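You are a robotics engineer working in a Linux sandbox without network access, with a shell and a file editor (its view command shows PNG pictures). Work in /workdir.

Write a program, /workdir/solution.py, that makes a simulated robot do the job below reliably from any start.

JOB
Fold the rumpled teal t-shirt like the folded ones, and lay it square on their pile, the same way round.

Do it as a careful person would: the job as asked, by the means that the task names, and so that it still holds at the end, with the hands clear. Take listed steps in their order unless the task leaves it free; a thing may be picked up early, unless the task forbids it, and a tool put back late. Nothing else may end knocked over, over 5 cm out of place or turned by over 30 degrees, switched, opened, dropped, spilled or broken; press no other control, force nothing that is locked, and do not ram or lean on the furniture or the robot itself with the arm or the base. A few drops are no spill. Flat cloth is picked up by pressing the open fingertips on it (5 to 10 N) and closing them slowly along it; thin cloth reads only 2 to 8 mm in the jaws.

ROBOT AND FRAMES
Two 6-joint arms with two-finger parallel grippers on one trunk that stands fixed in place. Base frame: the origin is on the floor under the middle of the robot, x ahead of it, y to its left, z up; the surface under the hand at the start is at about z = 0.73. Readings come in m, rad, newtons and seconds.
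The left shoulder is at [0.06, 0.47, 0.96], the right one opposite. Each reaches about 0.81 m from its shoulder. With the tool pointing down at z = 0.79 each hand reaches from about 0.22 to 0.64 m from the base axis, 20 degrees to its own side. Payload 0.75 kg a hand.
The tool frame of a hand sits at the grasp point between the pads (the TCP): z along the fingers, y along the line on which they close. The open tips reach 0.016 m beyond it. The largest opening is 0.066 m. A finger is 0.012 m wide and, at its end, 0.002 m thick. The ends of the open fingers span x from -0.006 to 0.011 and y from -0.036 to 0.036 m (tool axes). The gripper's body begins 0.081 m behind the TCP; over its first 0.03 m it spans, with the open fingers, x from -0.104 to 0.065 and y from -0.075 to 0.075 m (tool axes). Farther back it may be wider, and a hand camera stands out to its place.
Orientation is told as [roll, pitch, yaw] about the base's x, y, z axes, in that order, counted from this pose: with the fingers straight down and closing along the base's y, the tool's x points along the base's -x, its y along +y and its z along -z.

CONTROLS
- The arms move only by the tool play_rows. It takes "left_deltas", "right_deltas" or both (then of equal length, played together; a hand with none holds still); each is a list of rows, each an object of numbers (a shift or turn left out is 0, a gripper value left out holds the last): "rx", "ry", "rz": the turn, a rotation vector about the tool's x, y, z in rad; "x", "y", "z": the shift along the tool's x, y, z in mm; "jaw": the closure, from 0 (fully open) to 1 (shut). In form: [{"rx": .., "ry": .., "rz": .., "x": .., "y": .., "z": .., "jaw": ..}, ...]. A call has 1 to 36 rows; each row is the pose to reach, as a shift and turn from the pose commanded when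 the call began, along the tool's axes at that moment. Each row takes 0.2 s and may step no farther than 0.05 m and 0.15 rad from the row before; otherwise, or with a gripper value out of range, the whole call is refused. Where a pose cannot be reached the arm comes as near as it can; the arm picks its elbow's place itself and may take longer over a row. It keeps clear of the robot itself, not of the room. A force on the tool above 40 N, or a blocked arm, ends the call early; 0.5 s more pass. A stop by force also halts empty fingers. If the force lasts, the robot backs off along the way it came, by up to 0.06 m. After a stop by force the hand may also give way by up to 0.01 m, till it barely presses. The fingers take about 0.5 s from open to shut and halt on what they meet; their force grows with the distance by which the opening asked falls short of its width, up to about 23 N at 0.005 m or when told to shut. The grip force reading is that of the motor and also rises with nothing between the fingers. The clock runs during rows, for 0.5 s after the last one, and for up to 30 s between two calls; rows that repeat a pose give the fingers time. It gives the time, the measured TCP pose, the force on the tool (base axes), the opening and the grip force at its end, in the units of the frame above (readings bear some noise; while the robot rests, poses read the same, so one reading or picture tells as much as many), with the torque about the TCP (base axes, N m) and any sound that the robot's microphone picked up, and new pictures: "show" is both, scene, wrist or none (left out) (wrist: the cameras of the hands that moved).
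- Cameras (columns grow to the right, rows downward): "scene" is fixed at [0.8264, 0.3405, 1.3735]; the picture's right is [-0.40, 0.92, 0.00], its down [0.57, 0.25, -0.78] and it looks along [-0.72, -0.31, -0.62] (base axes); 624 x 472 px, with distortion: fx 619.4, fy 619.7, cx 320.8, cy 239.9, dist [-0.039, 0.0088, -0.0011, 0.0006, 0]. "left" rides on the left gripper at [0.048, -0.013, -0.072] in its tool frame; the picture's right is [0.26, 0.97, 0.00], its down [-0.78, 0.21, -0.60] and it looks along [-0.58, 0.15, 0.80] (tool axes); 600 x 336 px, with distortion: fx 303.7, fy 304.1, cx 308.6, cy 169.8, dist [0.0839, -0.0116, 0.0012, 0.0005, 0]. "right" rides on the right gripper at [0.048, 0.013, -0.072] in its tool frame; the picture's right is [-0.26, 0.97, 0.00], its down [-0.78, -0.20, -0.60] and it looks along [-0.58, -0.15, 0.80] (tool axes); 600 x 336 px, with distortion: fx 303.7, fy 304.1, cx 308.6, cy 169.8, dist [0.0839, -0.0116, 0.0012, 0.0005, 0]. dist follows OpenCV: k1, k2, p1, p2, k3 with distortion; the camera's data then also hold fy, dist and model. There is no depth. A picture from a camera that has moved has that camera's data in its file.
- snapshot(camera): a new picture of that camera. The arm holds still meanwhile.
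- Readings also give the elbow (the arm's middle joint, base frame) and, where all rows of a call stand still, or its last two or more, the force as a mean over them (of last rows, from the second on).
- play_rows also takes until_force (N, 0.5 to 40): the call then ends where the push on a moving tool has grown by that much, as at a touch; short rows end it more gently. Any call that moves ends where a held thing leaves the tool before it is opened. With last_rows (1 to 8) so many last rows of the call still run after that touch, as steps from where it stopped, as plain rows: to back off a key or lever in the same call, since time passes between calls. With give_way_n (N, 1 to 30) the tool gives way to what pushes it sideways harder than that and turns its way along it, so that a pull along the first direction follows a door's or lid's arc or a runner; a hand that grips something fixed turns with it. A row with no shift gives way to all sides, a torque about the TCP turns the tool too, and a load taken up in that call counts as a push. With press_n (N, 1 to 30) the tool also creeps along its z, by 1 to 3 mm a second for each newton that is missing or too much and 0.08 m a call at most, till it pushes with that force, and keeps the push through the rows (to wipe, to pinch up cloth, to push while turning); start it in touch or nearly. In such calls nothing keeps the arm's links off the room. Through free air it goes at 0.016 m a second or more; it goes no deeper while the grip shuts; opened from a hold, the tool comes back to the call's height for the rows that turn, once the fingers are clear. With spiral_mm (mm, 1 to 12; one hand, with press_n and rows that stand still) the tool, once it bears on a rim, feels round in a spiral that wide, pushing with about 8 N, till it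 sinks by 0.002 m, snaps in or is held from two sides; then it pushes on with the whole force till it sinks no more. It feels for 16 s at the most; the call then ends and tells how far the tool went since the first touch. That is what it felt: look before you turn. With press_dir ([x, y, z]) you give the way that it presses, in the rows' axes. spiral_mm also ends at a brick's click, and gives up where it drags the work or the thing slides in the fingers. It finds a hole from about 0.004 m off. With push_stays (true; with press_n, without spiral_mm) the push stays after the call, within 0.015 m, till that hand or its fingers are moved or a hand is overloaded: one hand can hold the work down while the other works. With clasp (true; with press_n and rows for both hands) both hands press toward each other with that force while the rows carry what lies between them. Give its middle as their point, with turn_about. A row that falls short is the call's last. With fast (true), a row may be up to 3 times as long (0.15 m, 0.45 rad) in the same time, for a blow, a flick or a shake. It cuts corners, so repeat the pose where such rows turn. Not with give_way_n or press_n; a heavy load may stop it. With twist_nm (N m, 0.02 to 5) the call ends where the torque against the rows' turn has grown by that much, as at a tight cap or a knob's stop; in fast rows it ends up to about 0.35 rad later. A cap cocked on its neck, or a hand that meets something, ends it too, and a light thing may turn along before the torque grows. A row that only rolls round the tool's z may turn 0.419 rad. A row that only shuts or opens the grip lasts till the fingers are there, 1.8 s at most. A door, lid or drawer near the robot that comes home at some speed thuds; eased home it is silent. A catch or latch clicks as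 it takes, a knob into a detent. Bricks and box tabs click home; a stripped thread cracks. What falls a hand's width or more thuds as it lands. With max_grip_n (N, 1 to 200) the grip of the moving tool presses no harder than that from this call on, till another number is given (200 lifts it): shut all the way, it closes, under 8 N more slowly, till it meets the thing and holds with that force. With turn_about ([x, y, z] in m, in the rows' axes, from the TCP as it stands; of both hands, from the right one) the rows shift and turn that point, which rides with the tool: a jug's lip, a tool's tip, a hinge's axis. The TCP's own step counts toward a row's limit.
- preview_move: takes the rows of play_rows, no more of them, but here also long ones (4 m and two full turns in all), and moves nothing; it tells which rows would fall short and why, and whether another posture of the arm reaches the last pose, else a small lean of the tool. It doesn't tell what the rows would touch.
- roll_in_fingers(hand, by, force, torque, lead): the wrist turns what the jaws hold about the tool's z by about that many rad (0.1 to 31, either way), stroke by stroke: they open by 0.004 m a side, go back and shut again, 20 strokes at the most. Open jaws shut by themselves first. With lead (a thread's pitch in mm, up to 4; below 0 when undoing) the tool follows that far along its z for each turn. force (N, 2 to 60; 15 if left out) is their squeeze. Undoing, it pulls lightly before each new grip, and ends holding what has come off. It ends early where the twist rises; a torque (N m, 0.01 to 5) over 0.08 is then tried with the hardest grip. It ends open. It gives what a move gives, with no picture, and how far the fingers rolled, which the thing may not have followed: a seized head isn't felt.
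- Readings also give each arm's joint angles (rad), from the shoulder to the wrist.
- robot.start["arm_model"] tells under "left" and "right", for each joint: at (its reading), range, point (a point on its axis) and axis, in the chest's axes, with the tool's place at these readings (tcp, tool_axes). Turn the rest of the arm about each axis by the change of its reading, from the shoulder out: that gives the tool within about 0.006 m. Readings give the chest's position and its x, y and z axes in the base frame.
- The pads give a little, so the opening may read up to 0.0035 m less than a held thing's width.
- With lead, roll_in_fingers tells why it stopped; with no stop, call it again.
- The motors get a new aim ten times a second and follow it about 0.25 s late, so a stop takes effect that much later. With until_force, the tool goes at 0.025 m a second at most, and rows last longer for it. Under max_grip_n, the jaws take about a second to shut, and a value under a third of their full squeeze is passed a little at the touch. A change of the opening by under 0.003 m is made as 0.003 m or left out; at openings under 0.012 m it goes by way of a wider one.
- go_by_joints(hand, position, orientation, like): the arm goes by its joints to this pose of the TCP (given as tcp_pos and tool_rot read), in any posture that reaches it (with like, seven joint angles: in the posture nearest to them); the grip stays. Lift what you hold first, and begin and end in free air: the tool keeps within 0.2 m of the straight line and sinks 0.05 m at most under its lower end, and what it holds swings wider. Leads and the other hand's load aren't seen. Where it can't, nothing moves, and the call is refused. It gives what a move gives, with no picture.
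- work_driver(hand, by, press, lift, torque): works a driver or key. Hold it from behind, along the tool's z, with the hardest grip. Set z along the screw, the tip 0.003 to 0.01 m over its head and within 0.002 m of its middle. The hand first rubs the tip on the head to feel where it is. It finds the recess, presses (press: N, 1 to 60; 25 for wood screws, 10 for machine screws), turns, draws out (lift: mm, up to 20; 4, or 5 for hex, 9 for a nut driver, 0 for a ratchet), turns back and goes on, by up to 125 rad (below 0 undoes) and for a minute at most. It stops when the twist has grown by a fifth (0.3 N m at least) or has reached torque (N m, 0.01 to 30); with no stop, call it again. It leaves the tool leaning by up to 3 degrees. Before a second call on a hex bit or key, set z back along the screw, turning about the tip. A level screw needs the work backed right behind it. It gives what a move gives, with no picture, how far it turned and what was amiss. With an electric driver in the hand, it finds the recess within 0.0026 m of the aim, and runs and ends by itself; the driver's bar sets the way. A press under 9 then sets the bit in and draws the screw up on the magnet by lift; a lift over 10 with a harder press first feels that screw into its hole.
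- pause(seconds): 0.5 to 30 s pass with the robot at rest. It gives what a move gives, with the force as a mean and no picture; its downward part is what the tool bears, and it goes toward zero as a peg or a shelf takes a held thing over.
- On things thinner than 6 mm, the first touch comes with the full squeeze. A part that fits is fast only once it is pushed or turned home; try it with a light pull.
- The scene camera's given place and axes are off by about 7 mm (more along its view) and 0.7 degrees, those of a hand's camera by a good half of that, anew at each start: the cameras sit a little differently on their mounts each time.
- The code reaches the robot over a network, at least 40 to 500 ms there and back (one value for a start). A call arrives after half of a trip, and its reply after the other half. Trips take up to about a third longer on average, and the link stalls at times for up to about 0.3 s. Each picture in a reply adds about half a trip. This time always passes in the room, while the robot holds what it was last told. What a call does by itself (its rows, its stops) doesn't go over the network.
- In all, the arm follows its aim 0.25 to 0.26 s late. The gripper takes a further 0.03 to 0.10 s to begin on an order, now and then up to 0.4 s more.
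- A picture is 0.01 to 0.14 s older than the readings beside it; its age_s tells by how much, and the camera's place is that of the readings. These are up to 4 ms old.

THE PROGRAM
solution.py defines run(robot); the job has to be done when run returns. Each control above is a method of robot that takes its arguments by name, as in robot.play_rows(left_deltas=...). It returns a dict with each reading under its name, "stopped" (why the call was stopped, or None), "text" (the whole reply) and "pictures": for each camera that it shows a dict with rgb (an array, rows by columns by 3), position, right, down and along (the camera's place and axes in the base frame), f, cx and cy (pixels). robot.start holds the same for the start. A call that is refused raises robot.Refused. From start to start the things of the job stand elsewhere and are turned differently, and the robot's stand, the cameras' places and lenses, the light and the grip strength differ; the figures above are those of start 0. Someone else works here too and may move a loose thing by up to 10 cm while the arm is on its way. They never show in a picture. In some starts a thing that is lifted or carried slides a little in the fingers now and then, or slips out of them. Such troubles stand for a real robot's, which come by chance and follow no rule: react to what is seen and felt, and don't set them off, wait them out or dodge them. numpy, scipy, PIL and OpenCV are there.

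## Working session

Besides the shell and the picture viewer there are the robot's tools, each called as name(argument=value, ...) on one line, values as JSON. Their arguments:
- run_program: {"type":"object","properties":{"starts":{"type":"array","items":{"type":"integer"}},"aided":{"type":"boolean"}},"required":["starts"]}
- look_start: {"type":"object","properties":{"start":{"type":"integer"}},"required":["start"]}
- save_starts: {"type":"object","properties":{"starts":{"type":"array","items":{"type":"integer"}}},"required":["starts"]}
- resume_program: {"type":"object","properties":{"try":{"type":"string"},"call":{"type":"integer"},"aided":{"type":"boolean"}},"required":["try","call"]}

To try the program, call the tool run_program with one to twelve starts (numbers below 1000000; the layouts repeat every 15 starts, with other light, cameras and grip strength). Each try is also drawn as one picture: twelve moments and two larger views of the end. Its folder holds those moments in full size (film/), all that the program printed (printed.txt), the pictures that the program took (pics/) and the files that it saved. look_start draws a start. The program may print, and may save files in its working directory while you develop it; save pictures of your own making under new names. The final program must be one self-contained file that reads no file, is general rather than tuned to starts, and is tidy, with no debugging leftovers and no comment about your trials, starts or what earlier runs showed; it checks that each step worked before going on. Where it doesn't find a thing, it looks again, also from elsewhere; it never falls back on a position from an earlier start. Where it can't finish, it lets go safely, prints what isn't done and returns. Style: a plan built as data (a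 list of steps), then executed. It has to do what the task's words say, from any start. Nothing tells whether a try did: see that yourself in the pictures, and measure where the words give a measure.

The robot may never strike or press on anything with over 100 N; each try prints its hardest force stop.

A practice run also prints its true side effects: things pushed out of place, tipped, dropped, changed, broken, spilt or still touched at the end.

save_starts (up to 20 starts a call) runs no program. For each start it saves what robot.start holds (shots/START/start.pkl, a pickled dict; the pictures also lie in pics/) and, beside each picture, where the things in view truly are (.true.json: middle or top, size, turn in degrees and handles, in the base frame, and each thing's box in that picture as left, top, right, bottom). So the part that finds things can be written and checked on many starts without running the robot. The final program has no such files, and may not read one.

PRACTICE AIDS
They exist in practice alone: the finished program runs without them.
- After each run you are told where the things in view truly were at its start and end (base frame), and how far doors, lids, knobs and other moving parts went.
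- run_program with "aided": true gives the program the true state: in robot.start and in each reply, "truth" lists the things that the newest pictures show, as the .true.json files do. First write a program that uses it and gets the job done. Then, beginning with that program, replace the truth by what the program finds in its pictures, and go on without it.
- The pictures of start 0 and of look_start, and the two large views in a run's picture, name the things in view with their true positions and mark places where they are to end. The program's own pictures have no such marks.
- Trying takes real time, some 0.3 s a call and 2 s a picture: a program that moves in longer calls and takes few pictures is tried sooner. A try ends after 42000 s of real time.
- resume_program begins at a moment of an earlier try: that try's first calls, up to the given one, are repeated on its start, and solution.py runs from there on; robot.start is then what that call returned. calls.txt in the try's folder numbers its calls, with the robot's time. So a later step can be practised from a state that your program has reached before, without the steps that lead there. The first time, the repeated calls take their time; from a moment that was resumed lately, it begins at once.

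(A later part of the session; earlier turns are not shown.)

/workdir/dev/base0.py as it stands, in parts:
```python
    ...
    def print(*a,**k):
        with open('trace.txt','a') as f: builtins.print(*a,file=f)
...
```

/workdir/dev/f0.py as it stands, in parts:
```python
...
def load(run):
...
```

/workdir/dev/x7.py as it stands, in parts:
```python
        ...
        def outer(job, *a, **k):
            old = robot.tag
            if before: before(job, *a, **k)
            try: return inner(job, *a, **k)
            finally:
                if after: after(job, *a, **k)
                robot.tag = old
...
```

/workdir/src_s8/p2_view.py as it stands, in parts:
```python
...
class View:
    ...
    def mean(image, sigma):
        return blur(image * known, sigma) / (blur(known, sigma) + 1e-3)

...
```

```bash
cd /workdir; cat src/p1_arm.py; cat dev/wrap.py dev/x7.py dev/y.py
```

```text
"""Fold the teal t-shirt like the ones on the pile and lay it square on top of them.

The arms are first calibrated against the grain of the table. The shirt is shaken out, laid flat by
its hem and halved; its sides are folded under as it is laid on the pile. That takes both hands, so
the pile is drawn within their reach on its board and slid back afterwards. After every step the
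robot looks at the shirt and goes on from the furthest step of PLAN whose result it sees.

Points on the table are complex numbers x + iy in the base frame; a direction is one of length 1.
"""
from collections import namedtuple
from functools import cached_property, partial, reduce
from itertools import islice

import cv2
import numpy as np
from scipy.ndimage import map_coordinates
from scipy.spatial.transform import Rotation

TABLE_Z = 0.73
UP = np.array([0.0, 0.0, 1.0])


class Setback(Exception):
    """A step did not work out."""


class OutOfReach(Setback):
    """A step cannot be done where the shirt lies now."""


# ---------------------------------------------------------------- geometry

def at(point, z):
    point = np.asarray(point)
    return np.stack(np.broadcast_arrays(point.real, point.imag, z), -1).astype(float)


def flat(position):
    return position[..., 0] + 1j * position[..., 1]


def unit(vector):
    return vector / np.abs(vector)


def turn(vector):
    return Rotation.from_rotvec(vector).as_matrix()


def turn_between(first, second):
    """The rotation vector, in the axes of `first`, that leads to `second`."""
    return Rotation.from_matrix(first.T @ second).as_rotvec()


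def excess(value):
    return np.maximum(value, 0.0) ** 2


FINGERS_DOWN = np.diag([-1.0, 1.0, -1.0])


def tool_axes(yaw, pitch=0.0, roll=0.0):
    """The hand's camera faces `yaw`; the fingers lean ahead by `pitch` and to the left by `roll`."""
    angles = np.stack(np.broadcast_arrays(yaw, -np.asarray(pitch), roll), -1)
    matrices = Rotation.from_euler("ZYX", angles.reshape(-1, 3)).as_matrix()
    return matrices.reshape(angles.shape[:-1] + (3, 3)) @ FINGERS_DOWN


# ---------------------------------------------------------------- arms

ELBOW = np.array([0.0596, 0.0, 0.3])
UPPER_ARM, ELBOW_OFFSET = np.linalg.norm(ELBOW), np.arctan2(ELBOW[0], ELBOW[2])
FOREARM, HAND, FINGERTIP, JAW_SPAN = 0.3, 0.2, 0.016, 0.066
WRIST_REACH, FULL_STRETCH = 0.58, 0.598
STAND_FRONT, STAND_TOP = 0.175, 0.85
GRIPPER_BODY = np.array([(x, side * y, z) for side in (1, -1) for x, y, z in (
    (0.068, 0.03, -0.081), (0.03, 0.075, -0.081), (-0.03, 0.075, -0.081), (-0.104, 0.03, -0.081),
    (-0.118, 0.02, -0.12), (0.07, 0.02, -0.12), (0.0, 0.055, -0.04), (0.0, 0.04, -HAND))])
# Expected size of an arm's errors: joint offsets, shift and tilt of its base, shift and turn of its camera.
ERROR_SIZES = np.array([0.01, 0.01, 0.012, 0.04, 0.04, 0.07] + [0.004, 0.004, 0.012, 0.004, 0.004]
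                       + [0.004] * 3 + [0.007] * 3)
ARM_ERRORS = 11

Pose = namedtuple("Pose", "position axes")


class Wall(namedtuple("Wall", "point outward")):
    """An edge of the table beyond which other furniture may stand."""

    def beyond(self, points):
        return ((points - self.point) / self.outward).real


def gripper_body(position, axes):
    return position[..., None, :] + GRIPPER_BODY @ np.swapaxes(axes, -1, -2)


class Arm:
    """Kinematics of one arm, and the difference between where it reads and where it truly is."""

    def __init__(self, name, side):
        self.name, self.side = name, side
        self.shoulder = np.array([0.06, 0.47 * side, 0.96])
        self.errors = np.zeros(len(ERROR_SIZES))
        self.opening, self.walls = JAW_SPAN, []
        self.read = self.angles = self.width = self.command = self.goal = self.trim = self.fingers = None

    def take_reading(self, reply):
        axes = Rotation.from_euler("xyz", reply[f"{self.name}_tool_rot"]).as_matrix() @ FINGERS_DOWN
        self.read = Pose(np.array(reply[f"{self.name}_tcp_pos"]), axes)
        self.angles = np.delete(reply[f"{self.name}_joint angles"], 2)
        self.angles[[0, 3, 5]] *= -self.side
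        self.width = reply[f"{self.name}_gripper_width"]

    def stay(self):
        """Take the place where the hand has come to rest as the one commanded."""
        self.command, self.goal, self.trim = self.read, self.pose(), np.zeros(3)

    def settle(self):
        """From now on make up for how far the hand rests from its goal; False if that is too far."""
        miss = self.goal.position - self.pose().position
        close = np.linalg.norm(miss) < 0.035
        self.trim = self.trim + close * miss
        return close

    def links(self, angles):
        """A point on each joint's axis, that axis, and the pose of the tool."""
        position, axes, points, hinges = self.shoulder, np.eye(3), [], []
        for angle, hinge, link in zip(angles, np.eye(3)[[2, 1, 1, 2, 1, 2]],
                                      (0 * UP, ELBOW, FOREARM * UP, 0 * UP, 0 * UP, HAND * UP)):
            points.append(position)
            hinges.append(axes @ hinge)
            axes = axes @ turn(angle * hinge)
            position = position + axes @ link
        return np.array(points), np.array(hinges), Pose(position, axes)

    def solve(self, position, axes):
        """Joint angles for any number of poses, and the distance of the wrist from the shoulder."""
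        wrist = position - HAND * axes[..., 2] - self.shoulder
        distance = np.linalg.norm(wrist, axis=-1)
        swing = np.angle(flat(wrist))
        bend = np.arccos(np.clip((distance ** 2 - UPPER_ARM ** 2 - FOREARM ** 2) / (2 * UPPER_ARM * FOREARM), -1, 1))
        lean = np.arctan2(np.abs(flat(wrist)), wrist[..., 2]) - np.angle(UPPER_ARM + FOREARM * np.exp(1j * bend))
        out = np.exp(1j * swing)
        forearm = np.stack([at(out * np.cos(lean + bend), -np.sin(lean + bend)), at(1j * out, 0.0),
                            at(out * np.sin(lean + bend), np.cos(lean + bend))], -2)
        hand = forearm @ axes
        return np.stack([swing, lean - ELBOW_OFFSET, bend + ELBOW_OFFSET,
                         np.arctan2(hand[..., 1, 2], hand[..., 0, 2]), np.arccos(np.clip(hand[..., 2, 2], -1, 1)),
                         np.arctan2(hand[..., 2, 1], -hand[..., 2, 0])], -1), distance

    def strain(self, position, axes, floor=TABLE_Z, pile=None):
        """Grows from 0 as a pose nears the arm's limits or the gripper nears the floor, the pile, the stand or a wall."""
        angles, distance = self.solve(position, axes)
        body = gripper_body(position, axes)
        if pile:
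            floor = np.where(beyond(pile, flat(body).T).T < 0.02, pile.top - 0.005, floor)
        off_stand = np.minimum(np.maximum(body[..., 0] - STAND_FRONT, body[..., 2] - STAND_TOP).min(-1),
                               np.maximum(position[..., 0] - STAND_FRONT - 0.01, position[..., 2] - STAND_TOP))
        berth = np.interp(body[..., 2], (0.97, 1.0, 1.15, 1.25), (0.065, 0.0, 0.0, -0.3))
        walls = sum(excess((berth + wall.beyond(flat(body))).max(-1) / 0.012) for wall in self.walls)
        return (walls + excess((distance - WRIST_REACH) / 0.015) + excess((np.abs(angles[..., 0]) - 1.6) / 0.2)
                + excess((angles[..., 1] - 1.12) / 0.07)
                + excess((angles[..., 2] - 2.9) / 0.12) + excess((np.abs(angles[..., 3]) - 2.0) / 0.4)
                + excess((angles[..., 4] - 2.0) / 0.12) + excess((0.45 - angles[..., 4]) / 0.2)
                + excess((np.abs(angles[..., 5]) - 2.8) / 0.15)
                + excess((floor + 0.03 - body[..., 2]).max(-1) / 0.012) + excess((0.037 - off_stand) / 0.01))

    def error_slope(self, angles, point):
        """How each of the errors shifts and turns something that rides on the hand at this point."""
        points, hinges, tool = self.links(angles)
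        eye, zero = np.eye(3), np.zeros((3, 3))
        tilt = np.cross(eye[:2], point - at(0.4, TABLE_Z)).T
        return np.block([[np.cross(hinges, point - points).T, eye, tilt, tool.axes, zero],
                         [hinges.T, zero, eye[:, :2], zero, tool.axes]])

    def corrected(self, pose, angles, sign):
        twist = sign * self.error_slope(angles, pose.position)[:, :ARM_ERRORS] @ self.errors[:ARM_ERRORS]
        return Pose(pose.position + twist[:3], turn(twist[3:]) @ pose.axes)

    def pose(self):
        """Where the tool truly is."""
        return self.corrected(self.read, self.angles, 1)

    def aim(self, pose):
        """The pose to command so that the tool truly comes to this one, as far as the arm is long enough."""
        position, axes = self.corrected(pose, self.solve(*pose)[0], -1)
        wrist = position + self.trim - HAND * axes[:, 2] - self.shoulder
        return Pose(position + self.trim - wrist * max(1 - FULL_STRETCH / np.linalg.norm(wrist), 0.0), axes)


# ---------------------------------------------------------------- motion

ROW_SHIFT, ROW_TURN, ROWS_PER_CALL, FAST_PACE = 0.045, 0.135, 36, 3

# Where the hands go next ({arm: Pose}), how wide they open on the way, and in how many rows at least.
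Way = namedtuple("Way", "poses opening rows", defaults=(None, 1))


def rows_needed(first, second):
    return max(np.linalg.norm(second.position - first.position) / ROW_SHIFT,
               np.linalg.norm(turn_between(first.axes, second.axes)) / ROW_TURN)


def straight(arm, start, end, share):
    return Pose(start.position + share * (end.position - start.position),
                start.axes @ turn(share * turn_between(start.axes, end.axes)))


def by_joints(arm, start, end, share):
    """Between two poses in free air; the hand does not dip on the way."""
    first, last = arm.solve(*start)[0], arm.solve(*end)[0]
    position, axes = arm.links(first + share * (last - first))[2]
    lowest = min(start.position[2] + share * (end.position[2] - start.position[2]), 1.0)
    return Pose(position + max(lowest - position[2], 0.0) * UP, axes)


class Body:
    """Moves both arms through true poses and keeps their readings."""

    def __init__(self, robot):
        self.robot = robot
        self.arms = self.left, self.right = Arm("left", 1), Arm("right", -1)
        self.reply = robot.start
        for arm in self.arms:
            arm.take_reading(robot.start)
            arm.stay()

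    def move(self, *ways, between=straight, show=None, **options):
        """Go through the ways; returns why the robot stopped early, or None."""
        arms = [arm for arm in self.arms if any(arm in way.poses for way in ways)]
        paths = {arm: [(arm.goal, arm.opening)] for arm in arms}
        pace = FAST_PACE if options.get("fast") else 1
        for way in ways:
            ends = {arm: (paths[arm][-1][0], way.poses.get(arm) or paths[arm][-1][0]) for arm in arms}
            samples = [[between(arm, *ends[arm], k / 8) for k in range(9)] for arm in arms]
            count = max(way.rows, int(np.ceil(8 / pace * max(rows_needed(*pair) for poses in samples
                                                             for pair in zip(poses, poses[1:])))))
            for arm in arms:
                before = paths[arm][-1][1]
                after = way.opening if way.opening is not None and arm in way.poses else before
                paths[arm] += [(between(arm, *ends[arm], k / count), before + (after - before) * k / count)
                               for k in range(1, count + 1)]
        return self.play({arm: path[1:] for arm, path in paths.items()}, pace, show, **options)

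    def play(self, paths, pace, show, **options):
        length = len(next(iter(paths.values())))
        for first in range(0, length, ROWS_PER_CALL):
            call = dict(options)
            if show and first + ROWS_PER_CALL >= length:
                call["show"] = show
            for arm, path in paths.items():
                call[f"{arm.name}_deltas"] = self.rows(arm, path[first:first + ROWS_PER_CALL], pace)
            self.reply = self.robot.play_rows(**call)
            for arm in self.arms:
                arm.take_reading(self.reply)
            short = [arm for arm in paths if any(key.startswith(f"{arm.name} hand out") for key in self.reply)]
            behind = max(np.linalg.norm(arm.read.position - arm.command.position) for arm in paths) > 0.04
            stopped = self.reply["stopped"] or ("a hand fell short" if short and behind else None)
            for arm in paths if stopped else short:
                arm.stay()
            if stopped:
                return stopped
        return None

    @staticmethod
    def rows(arm, path, pace):
        origin, rows = arm.command, []
        for arm.goal, arm.opening in path:
            aim = arm.aim(arm.goal)
            arm.command = straight(arm, arm.command, aim, 1 / max(rows_needed(arm.command, aim) / (1.08 * pace), 1))
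            numbers = [*1000 * origin.axes.T @ (arm.command.position - origin.position),
                       *turn_between(origin.axes, arm.command.axes), np.clip(1 - arm.opening / JAW_SPAN, 0, 1)]
            rows.append(dict(zip(("x", "y", "z", "rx", "ry", "rz", "jaw"), map(float, numbers))))
        return rows

    def views(self):
        """The hand cameras' pictures of the last reply."""
        pictures = self.reply.get("pictures") or {}
        return [View(arm, pictures[arm.name]) for arm in self.arms if arm.name in pictures]


# ==== development wrapper
import os, pickle, time, builtins
np.set_printoptions(precision=3, suppress=True, linewidth=160)
START = int(os.getcwd().split('start')[-1].split('_')[0]) if 'start' in os.getcwd() else 0
T0 = time.time()
def trace(*a):
    with open('trace.txt', 'a') as f: builtins.print(*a, file=f)
class Logged:
    def __init__(s, robot):
        s.r, s.start, s.Refused, s.log, s.tag, s.arms = robot, robot.start, robot.Refused, [dict(robot.start, tag='start')], '', ()
    def play_rows(s, **k):
        o = s.r.play_rows(**k); n = len(k.get('left_deltas') or k.get('right_deltas'))
        s.log.append(dict(o, tag=s.tag, goal={a.name: tuple(a.goal) for a in s.arms}))
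        extra = [f'{k}:{v}' for k, v in o.items() if not any(k.endswith(e) for e in ('_tcp_pos','_tool_rot','_force',' force','_moment','_width',' angles','_elbow','z of','position','axes','truth','pictures','text','time_s','goal','tag')) and v is not None]
        trace(f"[{len(s.log)-1}] {s.tag} n={n} t={o.get('time_s')} real={time.time()-T0:.0f}", *[f"{a.name[0]}:{a.goal.position} e={(np.array(o[a.name+'_tcp_pos'])-a.command.position)*1000} F={o[a.name+'_ft_force']} w={o[a.name+'_gripper_width']}" for a in s.arms if a.name+'_deltas' in k], *extra, *[x for x in o.get('pictures') or {}])
        return o
    def go_by_joints(s, **k):
        o = s.r.go_by_joints(**k); s.log.append(dict(o, tag=s.tag)); h = k['hand']
        trace(f"[{len(s.log)-1}] joints t={o.get('time_s')} e={(np.array(o[h+'_tcp_pos'])-k['position'])*1000}")
        return o
def save(job, robot):
    os.makedirs('log', exist_ok=True)
    for k, o in enumerate(robot.log):
        if not os.path.exists(f'log/{k:04d}.pkl'):
            pickle.dump(o, open(f'log/{k:04d}.pkl', 'wb')); o.pop('pictures', None) if k else None
    pickle.dump(dict(errors=[a.errors for a in job.arms], fingers=[a.fingers for a in job.arms], table=job.table, pile=job.pile and tuple(job.pile), home=job.home and tuple(job.home)), open('state.pkl', 'wb'))
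import glob, traceback
def begin(robot):
    robot = Logged(robot); job = Job(robot); robot.arms = job.arms
    return robot, job
def restore(job):
    old = sorted(glob.glob(f'/workdir/runs/*_start{START}/state.pkl'))
    if not old: return False
    S = pickle.load(open(old[0], 'rb')); job.table = S['table']; job.pile = job.home = Folded(*S.get('home', S['pile'])); job.board = job.board_home = Folded(job.pile.middle + job.pile.collar * (0.005 + 0.005j), job.pile.collar, 0.21, 0.25, 0.738)
    for a, e, f in zip(job.arms, S['errors'], S['fingers']): a.errors, a.fingers, a.walls = e, f, far_edges(job.table); a.stay()
    return True
def seen(job):
    c, f, p = job.cloth, job.front, job.package
    s = f'A {c.area:.3f}' + ('' if c.whole else ' part') + (' hem' if job.hem is not None else '')
    for n, f in (('flat', f), ('half', job.half)):
        if f: s += f' {n} L {f.length:.3f} hw {f.half_width(1):.3f} {f.half_width(-1):.3f} bow {f.bow:.3f} emb {((c.emblem-f.neck)/f.way).imag:.3f} over {((f.cloth.outline-f.neck)/f.way).real.max():.3f}'
    if p: s += f' pkg {p.width:.3f}x{p.length:.3f} out {beyond(p, c.outline).max():.3f}'
    if p and job.on_pile: s += f' off {np.round((p.middle-job.pile.middle)/job.pile.collar, 3)} {np.angle(p.collar/job.pile.collar):.2f}'
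    return s
def note(*a):
    trace('##', *a)
    with open('notes.txt', 'a') as f: builtins.print(*a, file=f)
def rigid(robot):
    tr = {x['name']: x for o in robot.log for x in o.get('truth', [])}
    return ' '.join(f"{k.split()[-2 if 'shirt' in k else -1][0]}{tr[k]['centre'][:2]}{tr[k]['yaw']:.0f}" for k in ('linen board', 'folded orange t-shirt') if k in tr)
def teal_truth(robot):
    for o in robot.log[::-1]:
        for t in o.get('truth', []):
            if 'teal' in t['name']: return {k: t[k] for k in ('centre', 'corners', 'top_z', 'neck') if k in t}
plain_run, plain_print = run, print
def instrument(robot):
    global PLAN, print
    def print(*a): note(*a)
    def wrap(name, before=None, after=None):
        inner = getattr(Job, name)
        def outer(job, *a, **k):
            old = robot.tag
            if before: before(job, *a, **k)
            try: return inner(job, *a, **k)
            finally:
                if after: after(job, *a, **k)
                robot.tag = old
        setattr(Job, name, outer)
    def tag(t): return lambda job, *a, **k: setattr(robot, 'tag', t)
    def looked(job):
        if job.cloth is not None: note(f'  [{len(robot.log)-1}] {(time.time()-T0)/60:.0f}min', seen(job))
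        save(job, robot)
        if time.time()-T0 > LIMIT*60: raise TimeoutError
    def made(job, r): robot.arms = job.arms; JOB.append(job); RESTORE and restore(job); SETUP(job)
    wrap('__init__', after=made); wrap('look', tag('look'), looked); wrap('survey', tag('survey'))
    wrap('measure_pile', tag('pile'), lambda job, near: job.pile and note('    pile', np.round(job.pile.middle, 3), round(np.degrees(np.angle(job.pile.collar))), rigid(robot)))
    wrap('perform', lambda job, move, *a, **k: note(f'    cost {move.effort:.1f}+{move.drawback:.1f}', np.round([move.holds[0].middle, move.holds[-1].middle], 2), np.degrees(np.angle([move.holds[0].line, move.holds[-1].line])).round()))
    wrap('slide', lambda job, sl, move: note(f'    [{len(robot.log)}] slide {"P" if sl.touch is PUSH else "D"}{next(iter(move.poses[0])).name[0]}{move.effort:.0f} sh{len(job.shunned)}', np.round((move.holds[0]-job.board.middle)/job.board.collar, 3), np.round((move.holds[1]-move.holds[0])/job.board.collar, 3), '->', np.round(sl.board.middle, 3), round(np.degrees(np.angle(sl.board.collar)))))
    wrap('pinch', after=lambda job, poses, o: note('    grip', [a.width for a in poses]))
    wrap('let_go', lambda job, arms, *a: note('    held', [a.width for a in arms]))
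    wrap('pull_taut', after=lambda job, *a: note('    span', round(np.linalg.norm(np.subtract(*[a.goal.position + FINGERTIP * a.goal.axes[:, 2] for a in job.arms])), 3)))
    for step in PLAN: wrap(step.act.__name__, tag(step.act.__name__))
    PLAN = [s._replace(act=getattr(Job, s.act.__name__), name=s.act.__name__) for s in PLAN]
LIMIT = 200; JOB = []; RESTORE = True; SETUP = lambda job: None
def run(robot):
    robot = Logged(robot); instrument(robot); vary()
    try: plain_run(robot)
    except TimeoutError: note('TIME')
    except Exception: note(traceback.format_exc()[-900:]); plain_print('CRASH')
    finally:
        save(JOB[0], robot); note(teal_truth(robot), rigid(robot))
    plain_print(' '.join(l.strip()[:12] for l in open('notes.txt') if l[0] not in ' {' or 'setback' in l))
RESTORE = False; LIMIT = 135
def vary():
    global PLAN
    inner = Job.fetch
    def fetch(job):
        if job.on_pile: note('FETCH FROM PILE'); raise TimeoutError
        inner(job)
    Job.fetch = fetch
    PLAN = [PLAN[0]._replace(act=fetch)] + PLAN[1:]
```

```bash
cd /workdir; for s in 135 137 139; do echo == $s; cat runs/037_start$s/notes.txt | cut -c1-200; done; cat dev/j6.py; cat dev/z.py; cat dev/x9.py
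```

```text
== 135
    pile (0.764-0.242j) 50 b[0.772, -0.23]-42 o[0.772, -0.237]-40
  [21] 2min A 0.028
shake_out
    cost 2.8+4.7 [0.41+0.13j 0.33+0.14j] [146.  82.]
    grip [0.0045, 0.0032]
    span 0.399
    held [0.0042, 0.0032]
  [32] 6min A 0.087 hem
lay_flat
    cost 3.4+0.5 [0.56+0.14j 0.31+0.16j] [89. 66.]
    grip [0.0026, 0.0022]
    held [0.0026, 0.0019]
  [41] 8min A 0.141 hem flat L 0.417 hw 0.171 0.157 bow 0.001 emb 0.008 over -0.002
halve
    cost 0.7+13.9 [0.47+0.07j 0.31+0.18j] [ 66. 106.]
    grip [0.0045, 0.0038]
    held [0.0038, 0.0035]
  [50] 11min A 0.077 hem half L 0.222 hw 0.167 0.166 bow 0.001 emb 0.001 over -0.001
draw_pile
    pile (0.767-0.241j) 50 b[0.772, -0.23]-42 o[0.772, -0.237]-40
    [54] slide Dr2 sh0 (-0.033+0.091j) (-0.081+0.132j) -> (0.627-0.2j) 53
    pile (0.633-0.209j) 55 b[0.635, -0.198]-35 o[0.64, -0.205]-35
    [62] slide Dr2 sh0 (0.067+0.091j) 0.102j -> (0.573-0.139j) 64
    pile (0.586-0.152j) 70 b[0.584, -0.142]-19 o[0.592, -0.148]-20
    [70] slide Pr1 sh0 (-0.065+0.118j) (-0.018-0.164j) -> (0.692-0.167j) 90
    pile (0.709-0.166j) 92 b[0.707, -0.161]3 o[0.712, -0.164]1
    [78] slide Dr1 sh0 (0.067+0.091j) (0.014+0.101j) -> (0.62-0.142j) 100
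    pile (0.637-0.143j) 102 b[0.63, -0.139]16 o[0.639, -0.141]11
    [86] slide Dr1 sh0 (0.067+0.091j) (0.014+0.101j) -> (0.539-0.141j) 113
    pile (0.557-0.135j) 112 b[0.55, -0.133]26 o[0.56, -0.133]21
  [96] 14min A 0.077 half L 0.222 hw 0.173 0.159 bow 0.001 emb 0.008 over -0.001
stack
    cost 3.6+1.3 [0.41+0.13j 0.65-0.1j ] [ 19. 112.]
    grip [0.007, 0.0086]
    held [0.0061, 0.0074]
  [106] 18min A 0.049 pkg 0.262x0.205 out 0.018 off (0.013+0.016j) -0.01
tuck
    cost 0.5+0.0 [0.51-0.15j 0.49-0.16j] [111. 112.]
    grip [0.0042, 0.0067]
    held [0.0038, 0.0035]
  [116] 22min A 0.037 pkg 0.183x0.209 out 0.004 off (0.008-0.006j) -0.02
return_pile
    pile (0.556-0.133j) 112 b[0.55, -0.133]26 o[0.561, -0.133]21
    [120] slide Pr1 sh0 (0.104+0.117j) (-0.059-0.173j) -> (0.689-0.149j) 101
    pile (0.671-0.182j) 75 b[0.671, -0.17]-12 o[0.678, -0.175]-17
    [128] slide Pr2 sh0 (0.072+0.116j) (-0.068-0.111j) -> (0.742-0.247j) 77
    pile (0.743-0.24j) 67 b[0.744, -0.229]-20 o[0.75, -0.235]-25
    [136] slide Dr1 sh0 (-0.1+0.091j) (0.088+0.081j) -> (0.712-0.174j) 50
    pile (0.709-0.178j) 51 b[0.713, -0.165]-36 o[0.718, -0.172]-41
    [144] slide Pr2 sh0 (0.004+0.117j) (-0.037-0.107j) -> (0.765-0.23j) 60
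    pile (0.771-0.235j) 57 b[0.774, -0.221]-30 o[0.779, -0.227]-35
  [154] 24min A 0.036 pkg 0.183x0.204 out 0.002 off (0.01-0.004j) -0.03
Done: the shirt lies folded on the pile.
{'centre': [0.787, -0.23, 0.794], 'corners': [[0.664, -0.259, 0.799], [0.794, -0.358, 0.803], [0.913, -0.188, 0.777], [0.767, -0.094, 0.793]], 'top_z': 0.82, 'neck': [0.853, -0.149, 0.784]} b[0.774, -
== 137
    pile (0.368-0.506j) 2 b[0.375, -0.505]-90 o[0.37, -0.51]-89
  [21] 2min A 0.027
shake_out
    cost 0.5+0.1 [0.32-0.02j 0.29-0.02j] [114.  90.]
    grip [0.0063, 0.0044]
    span 0.44
    held [0.0044, 0.0044]
  [32] 9min A 0.079 hem
lay_flat
    cost 1.1+0.1 [0.5 +0.01j 0.25-0.02j] [74. 90.]
    grip [0.0036, 0.0025]
    held [0.0029, 0.0023]
  [41] 10min A 0.136 hem flat L 0.435 hw 0.158 0.168 bow 0.002 emb -0.004 over -0.002
halve
    cost 0.7+7.1 [0.42-0.01j 0.43+0.18j] [89. 10.]
    grip [0.004, 0.0036]
    held [0.0034, 0.0034]
  [51] 13min A 0.075 hem half L 0.238 hw 0.151 0.169 bow 0.002 emb -0.001 over -0.001
draw_pile
    pile (0.37-0.507j) 2 b[0.375, -0.505]-90 o[0.37, -0.51]-89
    [55] slide Dr1 sh0 (-0.067+0.091j) (0.037+0.132j) -> (0.383-0.395j) -15
    pile (0.358-0.418j) -18 b[0.367, -0.417]-111 o[0.361, -0.42]-110
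    [63] slide Dr1 sh0 (-0.033+0.091j) (-0.019+0.136j) -> (0.388-0.292j) -25
    pile (0.374-0.302j) -27 b[0.385, -0.305]-119 o[0.377, -0.308]-117
    [71] slide Dl5 sh0 (-0.1+0.091j) (0.016+0.118j) -> (0.412-0.22j) -42
    pile (0.382-0.222j) -41 b[0.395, -0.222]-134 o[0.387, -0.228]-132
  [83] 15min A 0.075 half L 0.239 hw 0.152 0.169 bow 0.001 emb -0.001 over -0.001
stack
    cost 6.3+0.5 [0.37+0.08j 0.32-0.29j] [ 98. 139.]
    grip [0.0063, 0.0063]
    held [0.005, 0.0059]
  [93] 19min A 0.045 pkg 0.215x0.225 out 0.011 off (0.001-0.006j) 0.04
tuck
    cost 0.4+0.0 [0.4 -0.18j 0.43-0.16j] [139. 139.]
    grip [0.004, 0.0044]
    held [0.004, 0.0042]
  [104] 23min A 0.041 pkg 0.186x0.233 out 0.003 off -0.008j 0.05
return_pile
    pile (0.383-0.222j) -41 b[0.395, -0.222]-134 o[0.387, -0.228]-132
    [108] slide Pl2 sh0 (-0.104+0.117j) (0.02-0.057j) -> (0.385-0.25j) -41
    pile (0.37-0.252j) -35 b[0.383, -0.252]-128 o[0.376, -0.257]-126
    [118] slide Pr3 sh0 (-0.106+0.116j) (0.096-0.156j) -> (0.384-0.404j) -29
    pile (0.357-0.394j) -23 b[0.367, -0.4]-115 o[0.36, -0.399]-114
    [126] slide Dr1 sh0 (0.1+0.091j) (0.017+0.027j) -> (0.385-0.388j) -24
    pile (0.373-0.39j) -24 b[0.385, -0.393]-115 o[0.376, -0.395]-115
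    [134] slide Pr1 sh0 (-0.1+0.118j) -0.183j -> (0.37-0.505j) -1
    pile (0.379-0.505j) 4 b[0.39, -0.507]-84 o[0.381, -0.508]-87
  [144] 26min A 0.041 pkg 0.187x0.227 out 0.003 off -0.01j 0.05
tuck
    cost 5265.2+0.0 [0.37-0.45j 0.36-0.43j] [-176. -176.]
  setback: the hands cannot do that from here
  [147] 26min A 0.041 pkg 0.188x0.227 out 0.003 off -0.01j 0.05
fetch
FETCH FROM PILE
TIME
{'centre': [0.364, -0.52, 0.792], 'corners': [[0.257, -0.442, 0.79], [0.276, -0.621, 0.798], [0.496, -0.593, 0.79], [0.461, -0.414, 0.795]], 'top_z': 0.815, 'neck': [0.488, -0.507, 0.781]} b[0.39, -0.
== 139
    pile (0.795-0.357j) 46 b[0.794, -0.349]-46 o[0.793, -0.356]-45
  [21] 2min A 0.027
shake_out
    cost 1.4+5.8 [0.45-0.02j 0.33-0.02j] [162.  90.]
    grip [0.0048, 0.0038]
    span 0.44
    held [0.0038, 0.0038]
  [32] 7min A 0.087 hem
lay_flat
    cost 2.2+0.2 [0.56+0.j   0.31+0.02j] [85. 82.]
    grip [0.0024, 0.0019]
    held [0.0024, 0.0019]
  [41] 9min A 0.140 hem flat L 0.436 hw 0.155 0.164 bow 0.002 emb 0.002 over -0.000
halve
    cost 3.8+20.8 [0.49-0.01j 0.47+0.2j ] [83.  2.]
    grip [0.0029, 0.0043]
    held [0.0024, 0.0036]
  [50] 12min A 0.075 hem half L 0.234 hw 0.157 0.165 bow 0.003 emb 0.002 over -0.003
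draw_pile
    pile (0.796-0.358j) 46 b[0.794, -0.349]-46 o[0.793, -0.356]-45
    [54] slide Dr1 sh0 (-0.1+0.091j) (-0.109+0.133j) -> (0.639-0.337j) 41
    pile (0.662-0.359j) 39 b[0.654, -0.35]-53 o[0.66, -0.357]-51
    [62] slide Dr1 sh0 (-0.1+0.091j) (-0.042+0.149j) -> (0.54-0.289j) 26
    pile (0.554-0.323j) 23 b[0.547, -0.312]-70 o[0.553, -0.322]-68
    [70] slide Dr1 sh0 (-0.1+0.091j) (-0.024+0.17j) -> (0.46-0.201j) 4
    pile (0.466-0.249j) -1 b[0.463, -0.237]-91 o[0.466, -0.251]-89
    [78] slide Dr4 sh0 (-0.1+0.091j) (-0.037+0.132j) -> (0.415-0.133j) -11
    pile (0.412-0.156j) -14 b[0.412, -0.145]-106 o[0.411, -0.16]-103
  [88] 14min A 0.075 half L 0.234 hw 0.157 0.165 bow 0.003 emb 0.001 over -0.003
stack
    cost 5.6+1.1 [0.41+0.13j 0.39-0.25j] [ 91. 166.]
    grip [0.0055, 0.0077]
    held [0.0053, 0.0084]
  [98] 18min A 0.046 pkg 0.230x0.218 out 0.019 off (-0.001-0.009j) 0.06
tuck
    cost 0.5+0.0 [0.41-0.1j  0.42-0.08j] [166. 166.]
    grip [0.0038, 0.0031]
    held [0.0038, 0.0031]
  [109] 21min A 0.035 pkg 0.173x0.216 out 0.003 off (-0.003+0.008j) 0.12
return_pile
    pile (0.415-0.156j) -14 b[0.412, -0.146]-106 o[0.41, -0.162]-103
    [113] slide Dl2 sh0 (0.033+0.091j) (-0.021+0.153j) -> (0.446-0.013j) -5
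    pile (0.46-0.059j) 2 b[0.456, -0.046]-88 o[0.461, -0.065]-88
    [123] slide Pl4 sh0 (-0.104+0.117j) (0.059-0.173j) -> (0.539-0.165j) 18
    pile (0.465-0.067j) 4 b[0.462, -0.056]-86 o[0.466, -0.074]-86
    [135] slide Pl3 sh1 (-0.031+0.118j) (-0.036-0.162j) -> (0.468-0.184j) 19
    pile (0.497-0.205j) 23 b[0.487, -0.196]-67 o[0.498, -0.212]-67
    [145] slide Pr1 sh1 (-0.106+0.116j) (0.096-0.156j) -> (0.629-0.271j) 31
    pile (0.611-0.268j) 46 b[0.605, -0.264]-44 o[0.615, -0.273]-44
    [153] slide Pr2 sh1 (-0.038+0.117j) (0.078-0.166j) -> (0.757-0.32j) 42
    pile (0.724-0.356j) 32 b[0.721, -0.355]-57 o[0.726, -0.362]-57
    [161] slide Dr2 sh1 0.091j (-0.034+0.077j) -> (0.671-0.31j) 38
    pile (0.678-0.323j) 36 b[0.673, -0.32]-51 o[0.681, -0.33]-53
    [169] slide Pr1 sh1 (-0.105+0.117j) (0.063-0.134j) -> (0.792-0.35j) 48
    pile (0.782-0.348j) 58 b[0.776, -0.345]-28 o[0.785, -0.351]-31
    [177] slide Dr1 sh1 (-0.1+0.091j) (0.054+0.065j) -> (0.76-0.307j) 48
    pile (0.766-0.309j) 46 b[0.76, -0.308]-39 o[0.769, -0.314]-43
    [185] slide Pr2 sh1 (0.004+0.117j) (-0.025-0.074j) -> (0.798-0.348j) 55
    pile (0.806-0.348j) 46 b[0.8, -0.346]-39 o[0.808, -0.352]-43
  [195] 29min A 0.034 pkg 0.171x0.210 out 0.005 off (-0.005+0.01j) 0.15
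tuck
    cost 9902.6+0.0 [0.76-0.32j 0.73-0.31j] [46. 46.]
  setback: the hands cannot do that from here
  [198] 29min A 0.034 pkg 0.171x0.211 out 0.007 off (-0.004+0.01j) 0.14
fetch
FETCH FROM PILE
TIME
{'centre': [0.788, -0.351, 0.795], 'corners': [[0.669, -0.38, 0.792], [0.792, -0.478, 0.792], [0.929, -0.288, 0.779], [0.791, -0.233, 0.78]], 'top_z': 0.825, 'neck': [0.879, -0.274, 0.783]} b[0.8, -0.
import glob,re,numpy as np,pickle
from scipy.optimize import least_squares
np.set_printoptions(precision=3,suppress=True,linewidth=170)
D=[]
for f in sorted(glob.glob('/workdir/runs/0[3-9]*/notes.txt')):
    L=open(f).read().split('\n')
    for k,l in enumerate(L):
        m=re.match(r'\s+\[(\d+)\] slide (.)(.)(\d+) sh\d+ (\S+) (\S+) -> (\S+) (-?\d+)',l)
        if not m: continue
        def pose(l):
            b=re.search(r'b\[(\S+), (\S+)\](-?\d+)',l); p=re.match(r'\s+pile (\S+) (-?\d+)',l)
            if b: return complex(float(b[1]),float(b[2])),np.exp(1j*np.radians(int(b[3])+90))
            if p: return complex(p[1]),np.exp(1j*np.radians(int(p[2])))
        a,b=pose(L[k-1]),pose(L[k+1])
        if a and b: D.append((f[14:26],m[2],m[3],int(m[4]),complex(m[5]),complex(m[6]),(b[0]-a[0])/a[1],np.angle(b[1]/a[1]),'b[' in L[k+1]))
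pickle.dump(D,open('/tmp/slides.pkl','wb'))
for kind in 'DP':
    R=[d for d in D if d[1]==kind and abs(d[7])<1.2]; p,w,s,t=(np.array([d[k] for d in R]) for k in (4,5,6,7))
    u=w/abs(w); run=0.011 if kind=='P' else 0; spot=p+run*u; way=w-(run+0.012)*u
    moved=s+spot*np.exp(1j*t)-spot; ok=abs(moved-way)<0.045; print(kind,len(R),ok.sum())
    print(' spot moved - planned (along way, across):',((moved-way)/u)[ok].mean().round(4),((moved-way)/u)[ok].real.std().round(4),((moved-way)/u)[ok].imag.std().round(4))
    def model(x):
        b=np.angle(spot/way)
        if kind=='P': b=np.angle(spot/(-1j*np.exp(1j*x[2]*np.angle(way*1j))))
        k=x[0]+x[1]*(spot.real/0.1)**2
        return 2*np.arctan(np.tan(b/2)*np.exp(-abs(way)*k))-b
    for x0,free in (([1/0.31,0,1],[]),([3,0,1],[0]),([3,0,1],[0,1]),([3,0,1],[0,2]),([3,0,1],[0,1,2])):
        x=np.array(x0,float)
        def res(y): x[free]=y; return (model(x)-t)[ok]
        if free: x[free]=least_squares(res,x[free],loss='soft_l1',f_scale=0.1).x
        print('  ',x,np.degrees(np.sqrt(np.mean((model(x)-t)[ok]**2))).round(1))
    for d,e,g,o in sorted(zip(R,model(x),(moved-way)/u,ok),key=lambda z:z[0][4].real):
        if kind=='P' or not o or abs(e-d[7])>0.12: print('     ',d[0],d[2],d[3],f'{d[4]:.2f} {d[5]:.2f} turn {np.degrees(d[7]):.0f} model {np.degrees(e):.0f} miss {g*1000:.0f}')
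SCENE = (); PILES = {139: (0.412-0.156j, -14), 140: (0.416-0.207j, -43), 149: (0.387-0.249j, -44), 144: (0.408-0.203j, -48), 137: (0.382-0.222j, -41), 135: (0.557-0.135j, 112)}
def true_state(robot):
    tr = {x['name']: x for o in robot.log for x in o.get('truth', [])}
    O, T = tr['folded orange t-shirt'], tr['small teal t-shirt']; m = complex(*O['centre'][:2]); c = np.exp(1j*np.radians(O['yaw']+90))
    loc = lambda p: (complex(*p[:2])-m)/c*1000
    return ' '.join([f'ctr {loc(T["centre"]):.0f} top {T["top_z"]} neck {loc(T["neck"]):.0f} C', *[f'{p:.0f}' for p in sorted((loc(p) for p in T['corners']), key=np.angle)], 'own', *[f'{loc(p):.0f}/{p[2]*1000-780:.0f}' for p in T['own_corners']]])
def ready(job, robot):
    m, a = PILES[START]; pile = job.home._replace(middle=m, collar=np.exp(1j*np.radians(a)))
    job.board = carried(job.board, job.pile, pile); job.pile = pile; job.pile_moved = True
    job.samples.update((v.arm, v) for v in job.body.views())
def stepwise(job, robot):
    inner = job.body.move
    def move(*ways, **k):
        if robot.tag != 'tuck' or len(ways) < 3 or k: return inner(*ways, **k)
        for w in ways:
            s = inner(w, show='both')
            note('     ', *[f"{(flat(p.position + FINGERTIP*p.axes[:,2])-job.pile.middle)/job.pile.collar*1000:.0f}/{(p.position + FINGERTIP*p.axes[:,2])[2]*1000-780:.0f}" for p in (a.pose() for a in job.arms)], true_state(robot))
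            if s: return s
    job.body.move = move
def script(job, robot):
    ready(job, robot); job.on_pile, job.loose = True, 1; job.look(); note(true_state(robot))
    stepwise(job, robot); job.tuck(); job.look(); note(true_state(robot))
def run(robot):
    robot = Logged(robot); instrument(robot); job = Job(robot); inner = robot.play_rows
    def play(**k):
        if robot.tag in SCENE: k['show'] = 'both' if k.get('show') else 'scene'
        return inner(**k)
    robot.play_rows = play
    try: script(job, robot)
    except Exception: note(traceback.format_exc()[-700:])
    finally: save(job, robot); note(teal_truth(robot), rigid(robot))
    plain_print(open('notes.txt').read()[-100:])
```

```bash
cd /workdir; python dev/j6.py | cut -c1-130; cat > dev/j7.py <<'E'
import pickle,numpy as np
from scipy.optimize import minimize
np.set_printoptions(precision=3,suppress=True,linewidth=170)
D=pickle.load(open('/tmp/slides.pkl','rb'))
C=np.array([1,1,-1,-1])*0.125+np.array([1j,-1j,-1j,1j])*0.105
def sim(spot,way,P,tors,shrink,soft=0.0,n=8):
    c=C*shrink
    N=0.25+P*(1+np.outer(spot.real/0.125,np.sign(C.real)))*(1+np.outer(spot.imag/0.105,np.sign(C.imag)))/4
    N=np.maximum(N,0); t=np.zeros(len(spot)); W=np.linspace(-9,9,181)
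    for k in range(n):
        u=way/abs(way)*np.exp(-1j*t)
        pw=(N[:,None]*np.sqrt(np.abs(u[:,None,None]+1j*W[:,None]*(c-spot[:,None])[:,None])**2+soft**2)).sum(-1)+tors*abs(W)
        t+=W[pw.argmin(1)]*abs(way)/n
    return t
for kind in 'DP':
    R=[d for d in D if d[1]==kind and abs(d[7])<1.2]; p,w,s,t=(np.array([d[k] for d in R]) for k in (4,5,6,7))
    u=w/abs(w); run=0.011 if kind=='P' else 0; spot=p+run*u; way=w-(run+0.012)*u
    moved=s+spot*np.exp(1j*t)-spot; ok=abs(moved-way)<0.045
    for name,ww in (('planned',way),('true',moved)):
      for free,x0 in (([0],[1,0,1,0]),([0,1],[1,.01,1,0]),([0,2],[1,0,.9,0]),([0,1,2,3],[1,.01,.9,.2])):
        x=np.array(x0,float)
        def f(y): x[free]=y; e=(sim(spot[ok],ww[ok],*x)-t[ok]); return np.mean(np.sqrt(e**2+0.05**2))
        r=minimize(f,x[free],method='Nelder-Mead',options=dict(initial_simplex=np.r_[[x[free]],x[free]*(1+0.5*np.eye(len(free)))],maxfev=150)); f(r.x)
        print(kind,name,x,np.degrees(np.sqrt(np.mean((sim(spot[ok],ww[ok],*x)-t[ok])**2))).round(1))
E
python dev/j7.py
```

```text
D 79 75
 spot moved - planned (along way, across): (-0.0068-0.0024j) 0.0079 0.009
   [3.226 0.    1.   ] 6.1
   [2.917 0.    1.   ] 5.9
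   [1.585 1.673 1.   ] 5.1
   [2.917 0.    1.   ] 5.9
   [1.585 1.673 1.   ] 5.1
      036_start121 r 1 -0.10+0.09j 0.02+0.17j turn -28 model -21 miss -6-1j
      036_start124 r 1 -0.10+0.09j -0.05+0.17j turn -20 model -13 miss -13-8j
      036_start124 l 1 -0.10+0.09j -0.01+0.08j turn -15 model -8 miss -3-4j
      037_start140 r 1 -0.10+0.09j 0.00+0.14j turn -23 model -15 miss -3-2j
      037_start144 r 1 -0.10+0.09j 0.05+0.17j turn -31 model -23 miss -3-1j
      037_start149 r 1 -0.10+0.09j 0.02+0.15j turn -27 model -19 miss -4-1j
      036_start122 r 2 -0.07+0.09j 0.00+0.15j turn 2 model -10 miss -29+22j
      036_start127 r 61 -0.07+0.09j 0.17-0.01j turn -8 model -18 miss -28-17j
      036_start127 r 36 -0.07+0.09j -0.17-0.01j turn 0 model 16 miss -165-1j
      036_start133 r 1 -0.07+0.09j 0.02+0.12j turn -18 model -9 miss -5-10j
      037_start137 r 1 -0.07+0.09j 0.04+0.13j turn -21 model -12 miss -15+1j
      036_start122 r 1 -0.03+0.09j -0.12+0.06j turn 2 model 8 miss -76+1j
      036_start124 l 1 0.03+0.09j 0.02+0.17j turn 16 model 3 miss -20-8j
      037_start139 l 2 0.03+0.09j -0.02+0.15j turn 18 model 6 miss -27-1j
      037_start135 r 2 0.07+0.09j 0.00+0.10j turn 16 model 7 miss -1+11j
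      037_start135 r 1 0.07+0.09j 0.01+0.10j turn 13 model 5 miss -2+8j
      036_start122 r 1 0.10+0.09j 0.12+0.02j turn -8 model -9 miss -43-41j
      036_start127 r 2 0.10+0.09j -0.05+0.17j turn 33 model 23 miss -3+2j
      036_start127 l 83 0.10+0.09j -0.17-0.01j turn 0 model 22 miss -153+1j
P 50 40
 spot moved - planned (along way, across): (-0.0027-0.0042j) 0.0121 0.0171
   [3.226 0.    1.   ] 9.3
   [4.133 0.    1.   ] 7.8
   [3.207 1.2   1.   ] 7.5
   [4.021 0.    0.481] 6.6
   [3.536 0.568 0.497] 6.4
      036_start124 r 1 -0.11+0.12j 0.04-0.07j turn 6 model 7 miss -19-15j
      036_start124 r 1 -0.11+0.12j 0.02-0.04j turn 4 model 2 miss 3-10j
      036_start127 r 1 -0.11+0.12j 0.08-0.13j turn 14 model 17 miss -12-50j
      037_start137 r 3 -0.11+0.12j 0.10-0.16j turn 13 model 23 miss -1-31j
      037_start139 r 1 -0.11+0.12j 0.10-0.16j turn 23 model 23 miss -2-41j
      036_start124 l 3 -0.10+0.12j 0.08-0.17j turn 11 model 25 miss -93-17j
      036_start124 r 2 -0.10+0.12j 0.08-0.17j turn 12 model 25 miss -73-27j
      036_start124 r 1 -0.10+0.12j 0.06-0.13j turn 9 model 19 miss -49-16j
      037_start139 r 1 -0.10+0.12j 0.06-0.13j turn 23 model 19 miss 7-29j
      037_start140 r 1 -0.10+0.12j 0.08-0.17j turn 25 model 25 miss 3-17j
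      037_start144 r 1 -0.10+0.12j 0.08-0.17j turn 39 model 25 miss 4-20j
      037_start137 l 2 -0.10+0.12j 0.02-0.06j turn 6 model 5 miss 2-12j
      037_start139 l 4 -0.10+0.12j 0.06-0.17j turn 2 model 27 miss -146-3j
      036_start121 r 1 -0.10+0.12j 0.03-0.13j turn 24 model 18 miss 6-20j
      037_start149 r 1 -0.10+0.12j 0.04-0.18j turn 33 model 29 miss 7+0j
      036_start127 r 1 -0.10+0.12j 0.02-0.18j turn 11 model 30 miss -101-8j
      037_start140 l 5 -0.10+0.12j 0.02-0.15j turn 20 model 23 miss 7-10j
      036_start132 r 1 -0.10+0.12j -0.00-0.17j turn 29 model 28 miss -4+25j
      037_start137 r 1 -0.10+0.12j 0.00-0.18j turn 31 model 31 miss 8+12j
      037_start144 l 2 -0.10+0.12j 0.00-0.11j turn 18 model 16 miss 7-3j
      036_start121 l 2 -0.10+0.12j -0.02-0.18j turn 23 model 33 miss -3-3j
      037_start149 r 1 -0.10+0.12j -0.01-0.13j turn 22 model 21 miss 10+9j
      036_start124 r 1 -0.10+0.12j -0.03-0.14j turn 17 model 26 miss -16+12j
      036_start132 l 2 -0.10+0.12j -0.03-0.13j turn 16 model 22 miss -15+17j
      036_start133 l 2 -0.10+0.12j -0.03-0.14j turn 19 model 26 miss -3+7j
      037_start149 r 10 -0.10+0.12j -0.03-0.14j turn 23 model 26 miss 7+5j
      037_start144 r 1 -0.07+0.12j 0.02-0.09j turn 10 model 8 miss 7-11j
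      036_start122 r 1 -0.07+0.12j -0.02-0.18j turn 28 model 25 miss 55-39j
      037_start135 r 1 -0.07+0.12j -0.02-0.16j turn 22 model 22 miss 14+4j
      036_start133 r 1 -0.06+0.12j -0.04-0.11j turn 13 model 15 miss -10+4j
      037_start139 r 2 -0.04+0.12j 0.08-0.17j turn -13 model 4 miss -15-24j
      036_start124 r 2 -0.04+0.12j 0.04-0.18j turn -14 model 9 miss -19+11j
      037_start139 l 3 -0.03+0.12j -0.04-0.16j turn 19 model 15 miss 15+17j
      036_start127 r 1 -0.03+0.12j -0.03-0.07j turn 5 model 6 miss -16-2j
      036_start127 r 1 -0.03+0.12j -0.02-0.04j turn 0 model 2 miss -14+1j
      036_start132 r 2 -0.00+0.12j 0.04-0.16j turn -8 model -4 miss -24-14j
      037_start135 r 2 0.00+0.12j -0.04-0.11j turn 6 model 3 miss -5+8j
      037_start139 r 2 0.00+0.12j -0.03-0.07j turn 0 model 2 miss -2+13j
      036_start127 r 2 0.03+0.12j 0.04-0.18j turn -4 model -17 miss -136-7j
      036_start127 l 7 0.03+0.12j 0.02-0.18j turn -13 model -15 miss -14-38j
      037_start140 r 1 0.04+0.12j -0.05-0.10j turn 1 model -2 miss 0+9j
      036_start127 r 2 0.07+0.12j -0.02-0.16j turn -23 model -19 miss -27-29j
      036_start127 l 25 0.07+0.12j -0.08-0.17j turn -1 model -15 miss -153+2j
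      037_start135 r 2 0.07+0.12j -0.07-0.11j turn -8 model -8 miss -12+25j
      036_start121 r 1 0.10+0.12j 0.02-0.08j turn -8 model -11 miss -11-8j
      036_start122 r 1 0.10+0.12j -0.03-0.11j turn -12 model -14 miss -45+32j
      036_start127 r 1 0.10+0.12j -0.04-0.18j turn -31 model -29 miss -26-23j
      037_start135 r 1 0.10+0.12j -0.06-0.17j turn -38 model -27 miss 21+17j
      037_start144 r 1 0.10+0.12j -0.06-0.17j turn -28 model -27 miss 14+12j
      036_start122 r 2 0.10+0.12j -0.04-0.09j turn -10 model -10 miss 8-18j
D planned [2.507 0.    1.    0.   ] 4.2
D planned [ 6.339 -0.05   1.     0.   ] 3.7
D planned [9.541 0.    0.921 0.   ] 3.7
D planned [ 7.586 -0.037  0.961  0.12 ] 3.6
D true [2.047 0.    1.    0.   ] 4.0
D true [ 4.362 -0.035  1.     0.   ] 3.5
D true [11.332  0.     0.908  0.   ] 3.3
D true [ 4.413 -0.029  0.982 -0.07 ] 3.4
P planned [1.473 0.    1.    0.   ] 7.4
P planned [ 6.432 -0.03   1.     0.   ] 7.3
P planned [2.093 0.    0.948 0.   ] 6.8
P planned [ 6.622 -0.036  0.965  0.324] 6.9
P true [0.875 0.    1.    0.   ] 6.4
P true [ 2.412 -0.008  1.     0.   ] 6.3
P true [7.705 0.    0.981 0.   ] 5.9
P true [ 3.035 -0.002  0.976 -0.033] 6.0
```

```bash
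cd /workdir; cat > dev/j7.py <<'E'
import pickle,numpy as np
from scipy.optimize import least_squares
np.set_printoptions(precision=3,suppress=True,linewidth=170)
D=pickle.load(open('/tmp/slides.pkl','rb'))
def sim(spot,way,a,b,c=0,d=0,n=4):
    t=np.zeros(len(spot))
    for k in range(n):
        u=way*np.exp(-1j*t)/n
        t+=(a+d*(spot.real/0.1)**2)*spot.real*u.imag-(b+c*(spot.real/0.1)**2)*spot.imag*u.real
    return t
for kind in 'DP':
    R=[d for d in D if d[1]==kind and abs(d[7])<1.2]; p,w,s,t=(np.array([d[k] for d in R]) for k in (4,5,6,7))
    u=w/abs(w); run=0.011 if kind=='P' else 0; spot=p+run*u; way=w-(run+0.012)*u
    moved=s+spot*np.exp(1j*t)-spot; ok=abs(moved-way)<0.045
    for free in ([0,1],[0,1,2],[0,1,3],[0,1,2,3]):
        x=np.array([30,20,0,0.])
        def f(y): x[free]=y; return sim(spot[ok],way[ok],*x)-t[ok]
        r=least_squares(f,x[free],loss='soft_l1',f_scale=0.1); e=f(r.x)
        print(kind,x,np.degrees(np.sqrt(np.mean(e**2))).round(1))
    A=np.c_[way.real,way.imag][ok]; print(np.linalg.lstsq(A,np.c_[moved.real,moved.imag][ok],rcond=None)[0])
E
python dev/j7.py; cat dev/j5.py
```

```text
D [28.03  19.091  0.     0.   ] 4.4
D [28.187 15.04   5.671  0.   ] 4.3
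D [36.631 18.993  0.    -9.244] 4.4
D [37.013 14.877  5.757 -9.504] 4.3
[[ 0.925 -0.02 ]
 [ 0.018  0.948]]
P [32.836 12.17   0.     0.   ] 6.4
P [ 32.216  38.285 -37.323   0.   ] 5.0
P [33.135 12.144  0.    -0.318] 6.4
P [ 28.969  38.857 -37.838   3.484] 5.0
[[ 0.711 -0.059]
 [ 0.024  1.009]]
# returns from given places, in the layout of a run: RUN:middle:deg
exec(open('/workdir/dev/g1.py').read().split("T=[]")[0])
def make(r):
    S=state(r); o=pickle.load(open(sorted(glob.glob(r+'/log/*.pkl'))[0],'rb')) if os.path.exists(r+'/log') else pickle.load(open(r+'/log.pkl','rb'))[0]
    f=Fake(globals(),o); job=Job(f); job.table=S['table']; job.pile=job.home=Folded(*S.get('home',S['pile'])); job.board=job.board_home=Folded(job.pile.middle+job.pile.collar*(0.005+0.005j),job.pile.collar,0.21,0.25,0.738); job.views_from(OVERVIEWS[-1:])
    for x in job.arms: x.walls=far_edges(job.table)
    return job
if __name__=='__main__':
  jobs={}
  for spec in sys.argv[1:]:
    s,m,a=spec.split(':'); r=runs(s)[0]; job=jobs[r]=jobs.get(r) or make(r); job.pile,job.board=job.home,job.board_home
    p=job.pile._replace(middle=complex(m),collar=np.exp(1j*np.radians(int(a)))); job.board=carried(job.board,job.pile,p); job.pile=p; job.shunned.clear()
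    rnd=np.random.default_rng(2); print(spec,end=''); PK=poking
    if os.environ.get('V'):
        def poking(arm,points,z,inw):
            mv=PK(arm,points,z,inw); print('\n     ',arm.name,'PD'[int(z>0.735)],np.round(points,3),round(mv.effort,1),'map',job.rim_reach.effort(points,inw).round(1),end=''); return mv
    def slide(sl,mv):
        e=sl.board; n=e._replace(middle=e.middle+0.008*complex(*rnd.normal(size=2)),collar=e.collar*np.exp(0.12j*rnd.normal()))
        print(' [%s%.0f%s %.2f,%.2f %.0f]'%('PD'[sl.touch is DRAG]+next(iter(mv.poses[0])).name[0],mv.effort,'*'*len(job.shunned),n.middle.real,n.middle.imag,np.degrees(np.angle(n.collar))),end='',flush=True)
        job.pile,job.board=carried(job.pile,job.board,n),n
    job.slide=slide; job.measure_pile=lambda near:None; job.return_pile(); print(job.is_pile_home(),flush=True); poking=PK
```

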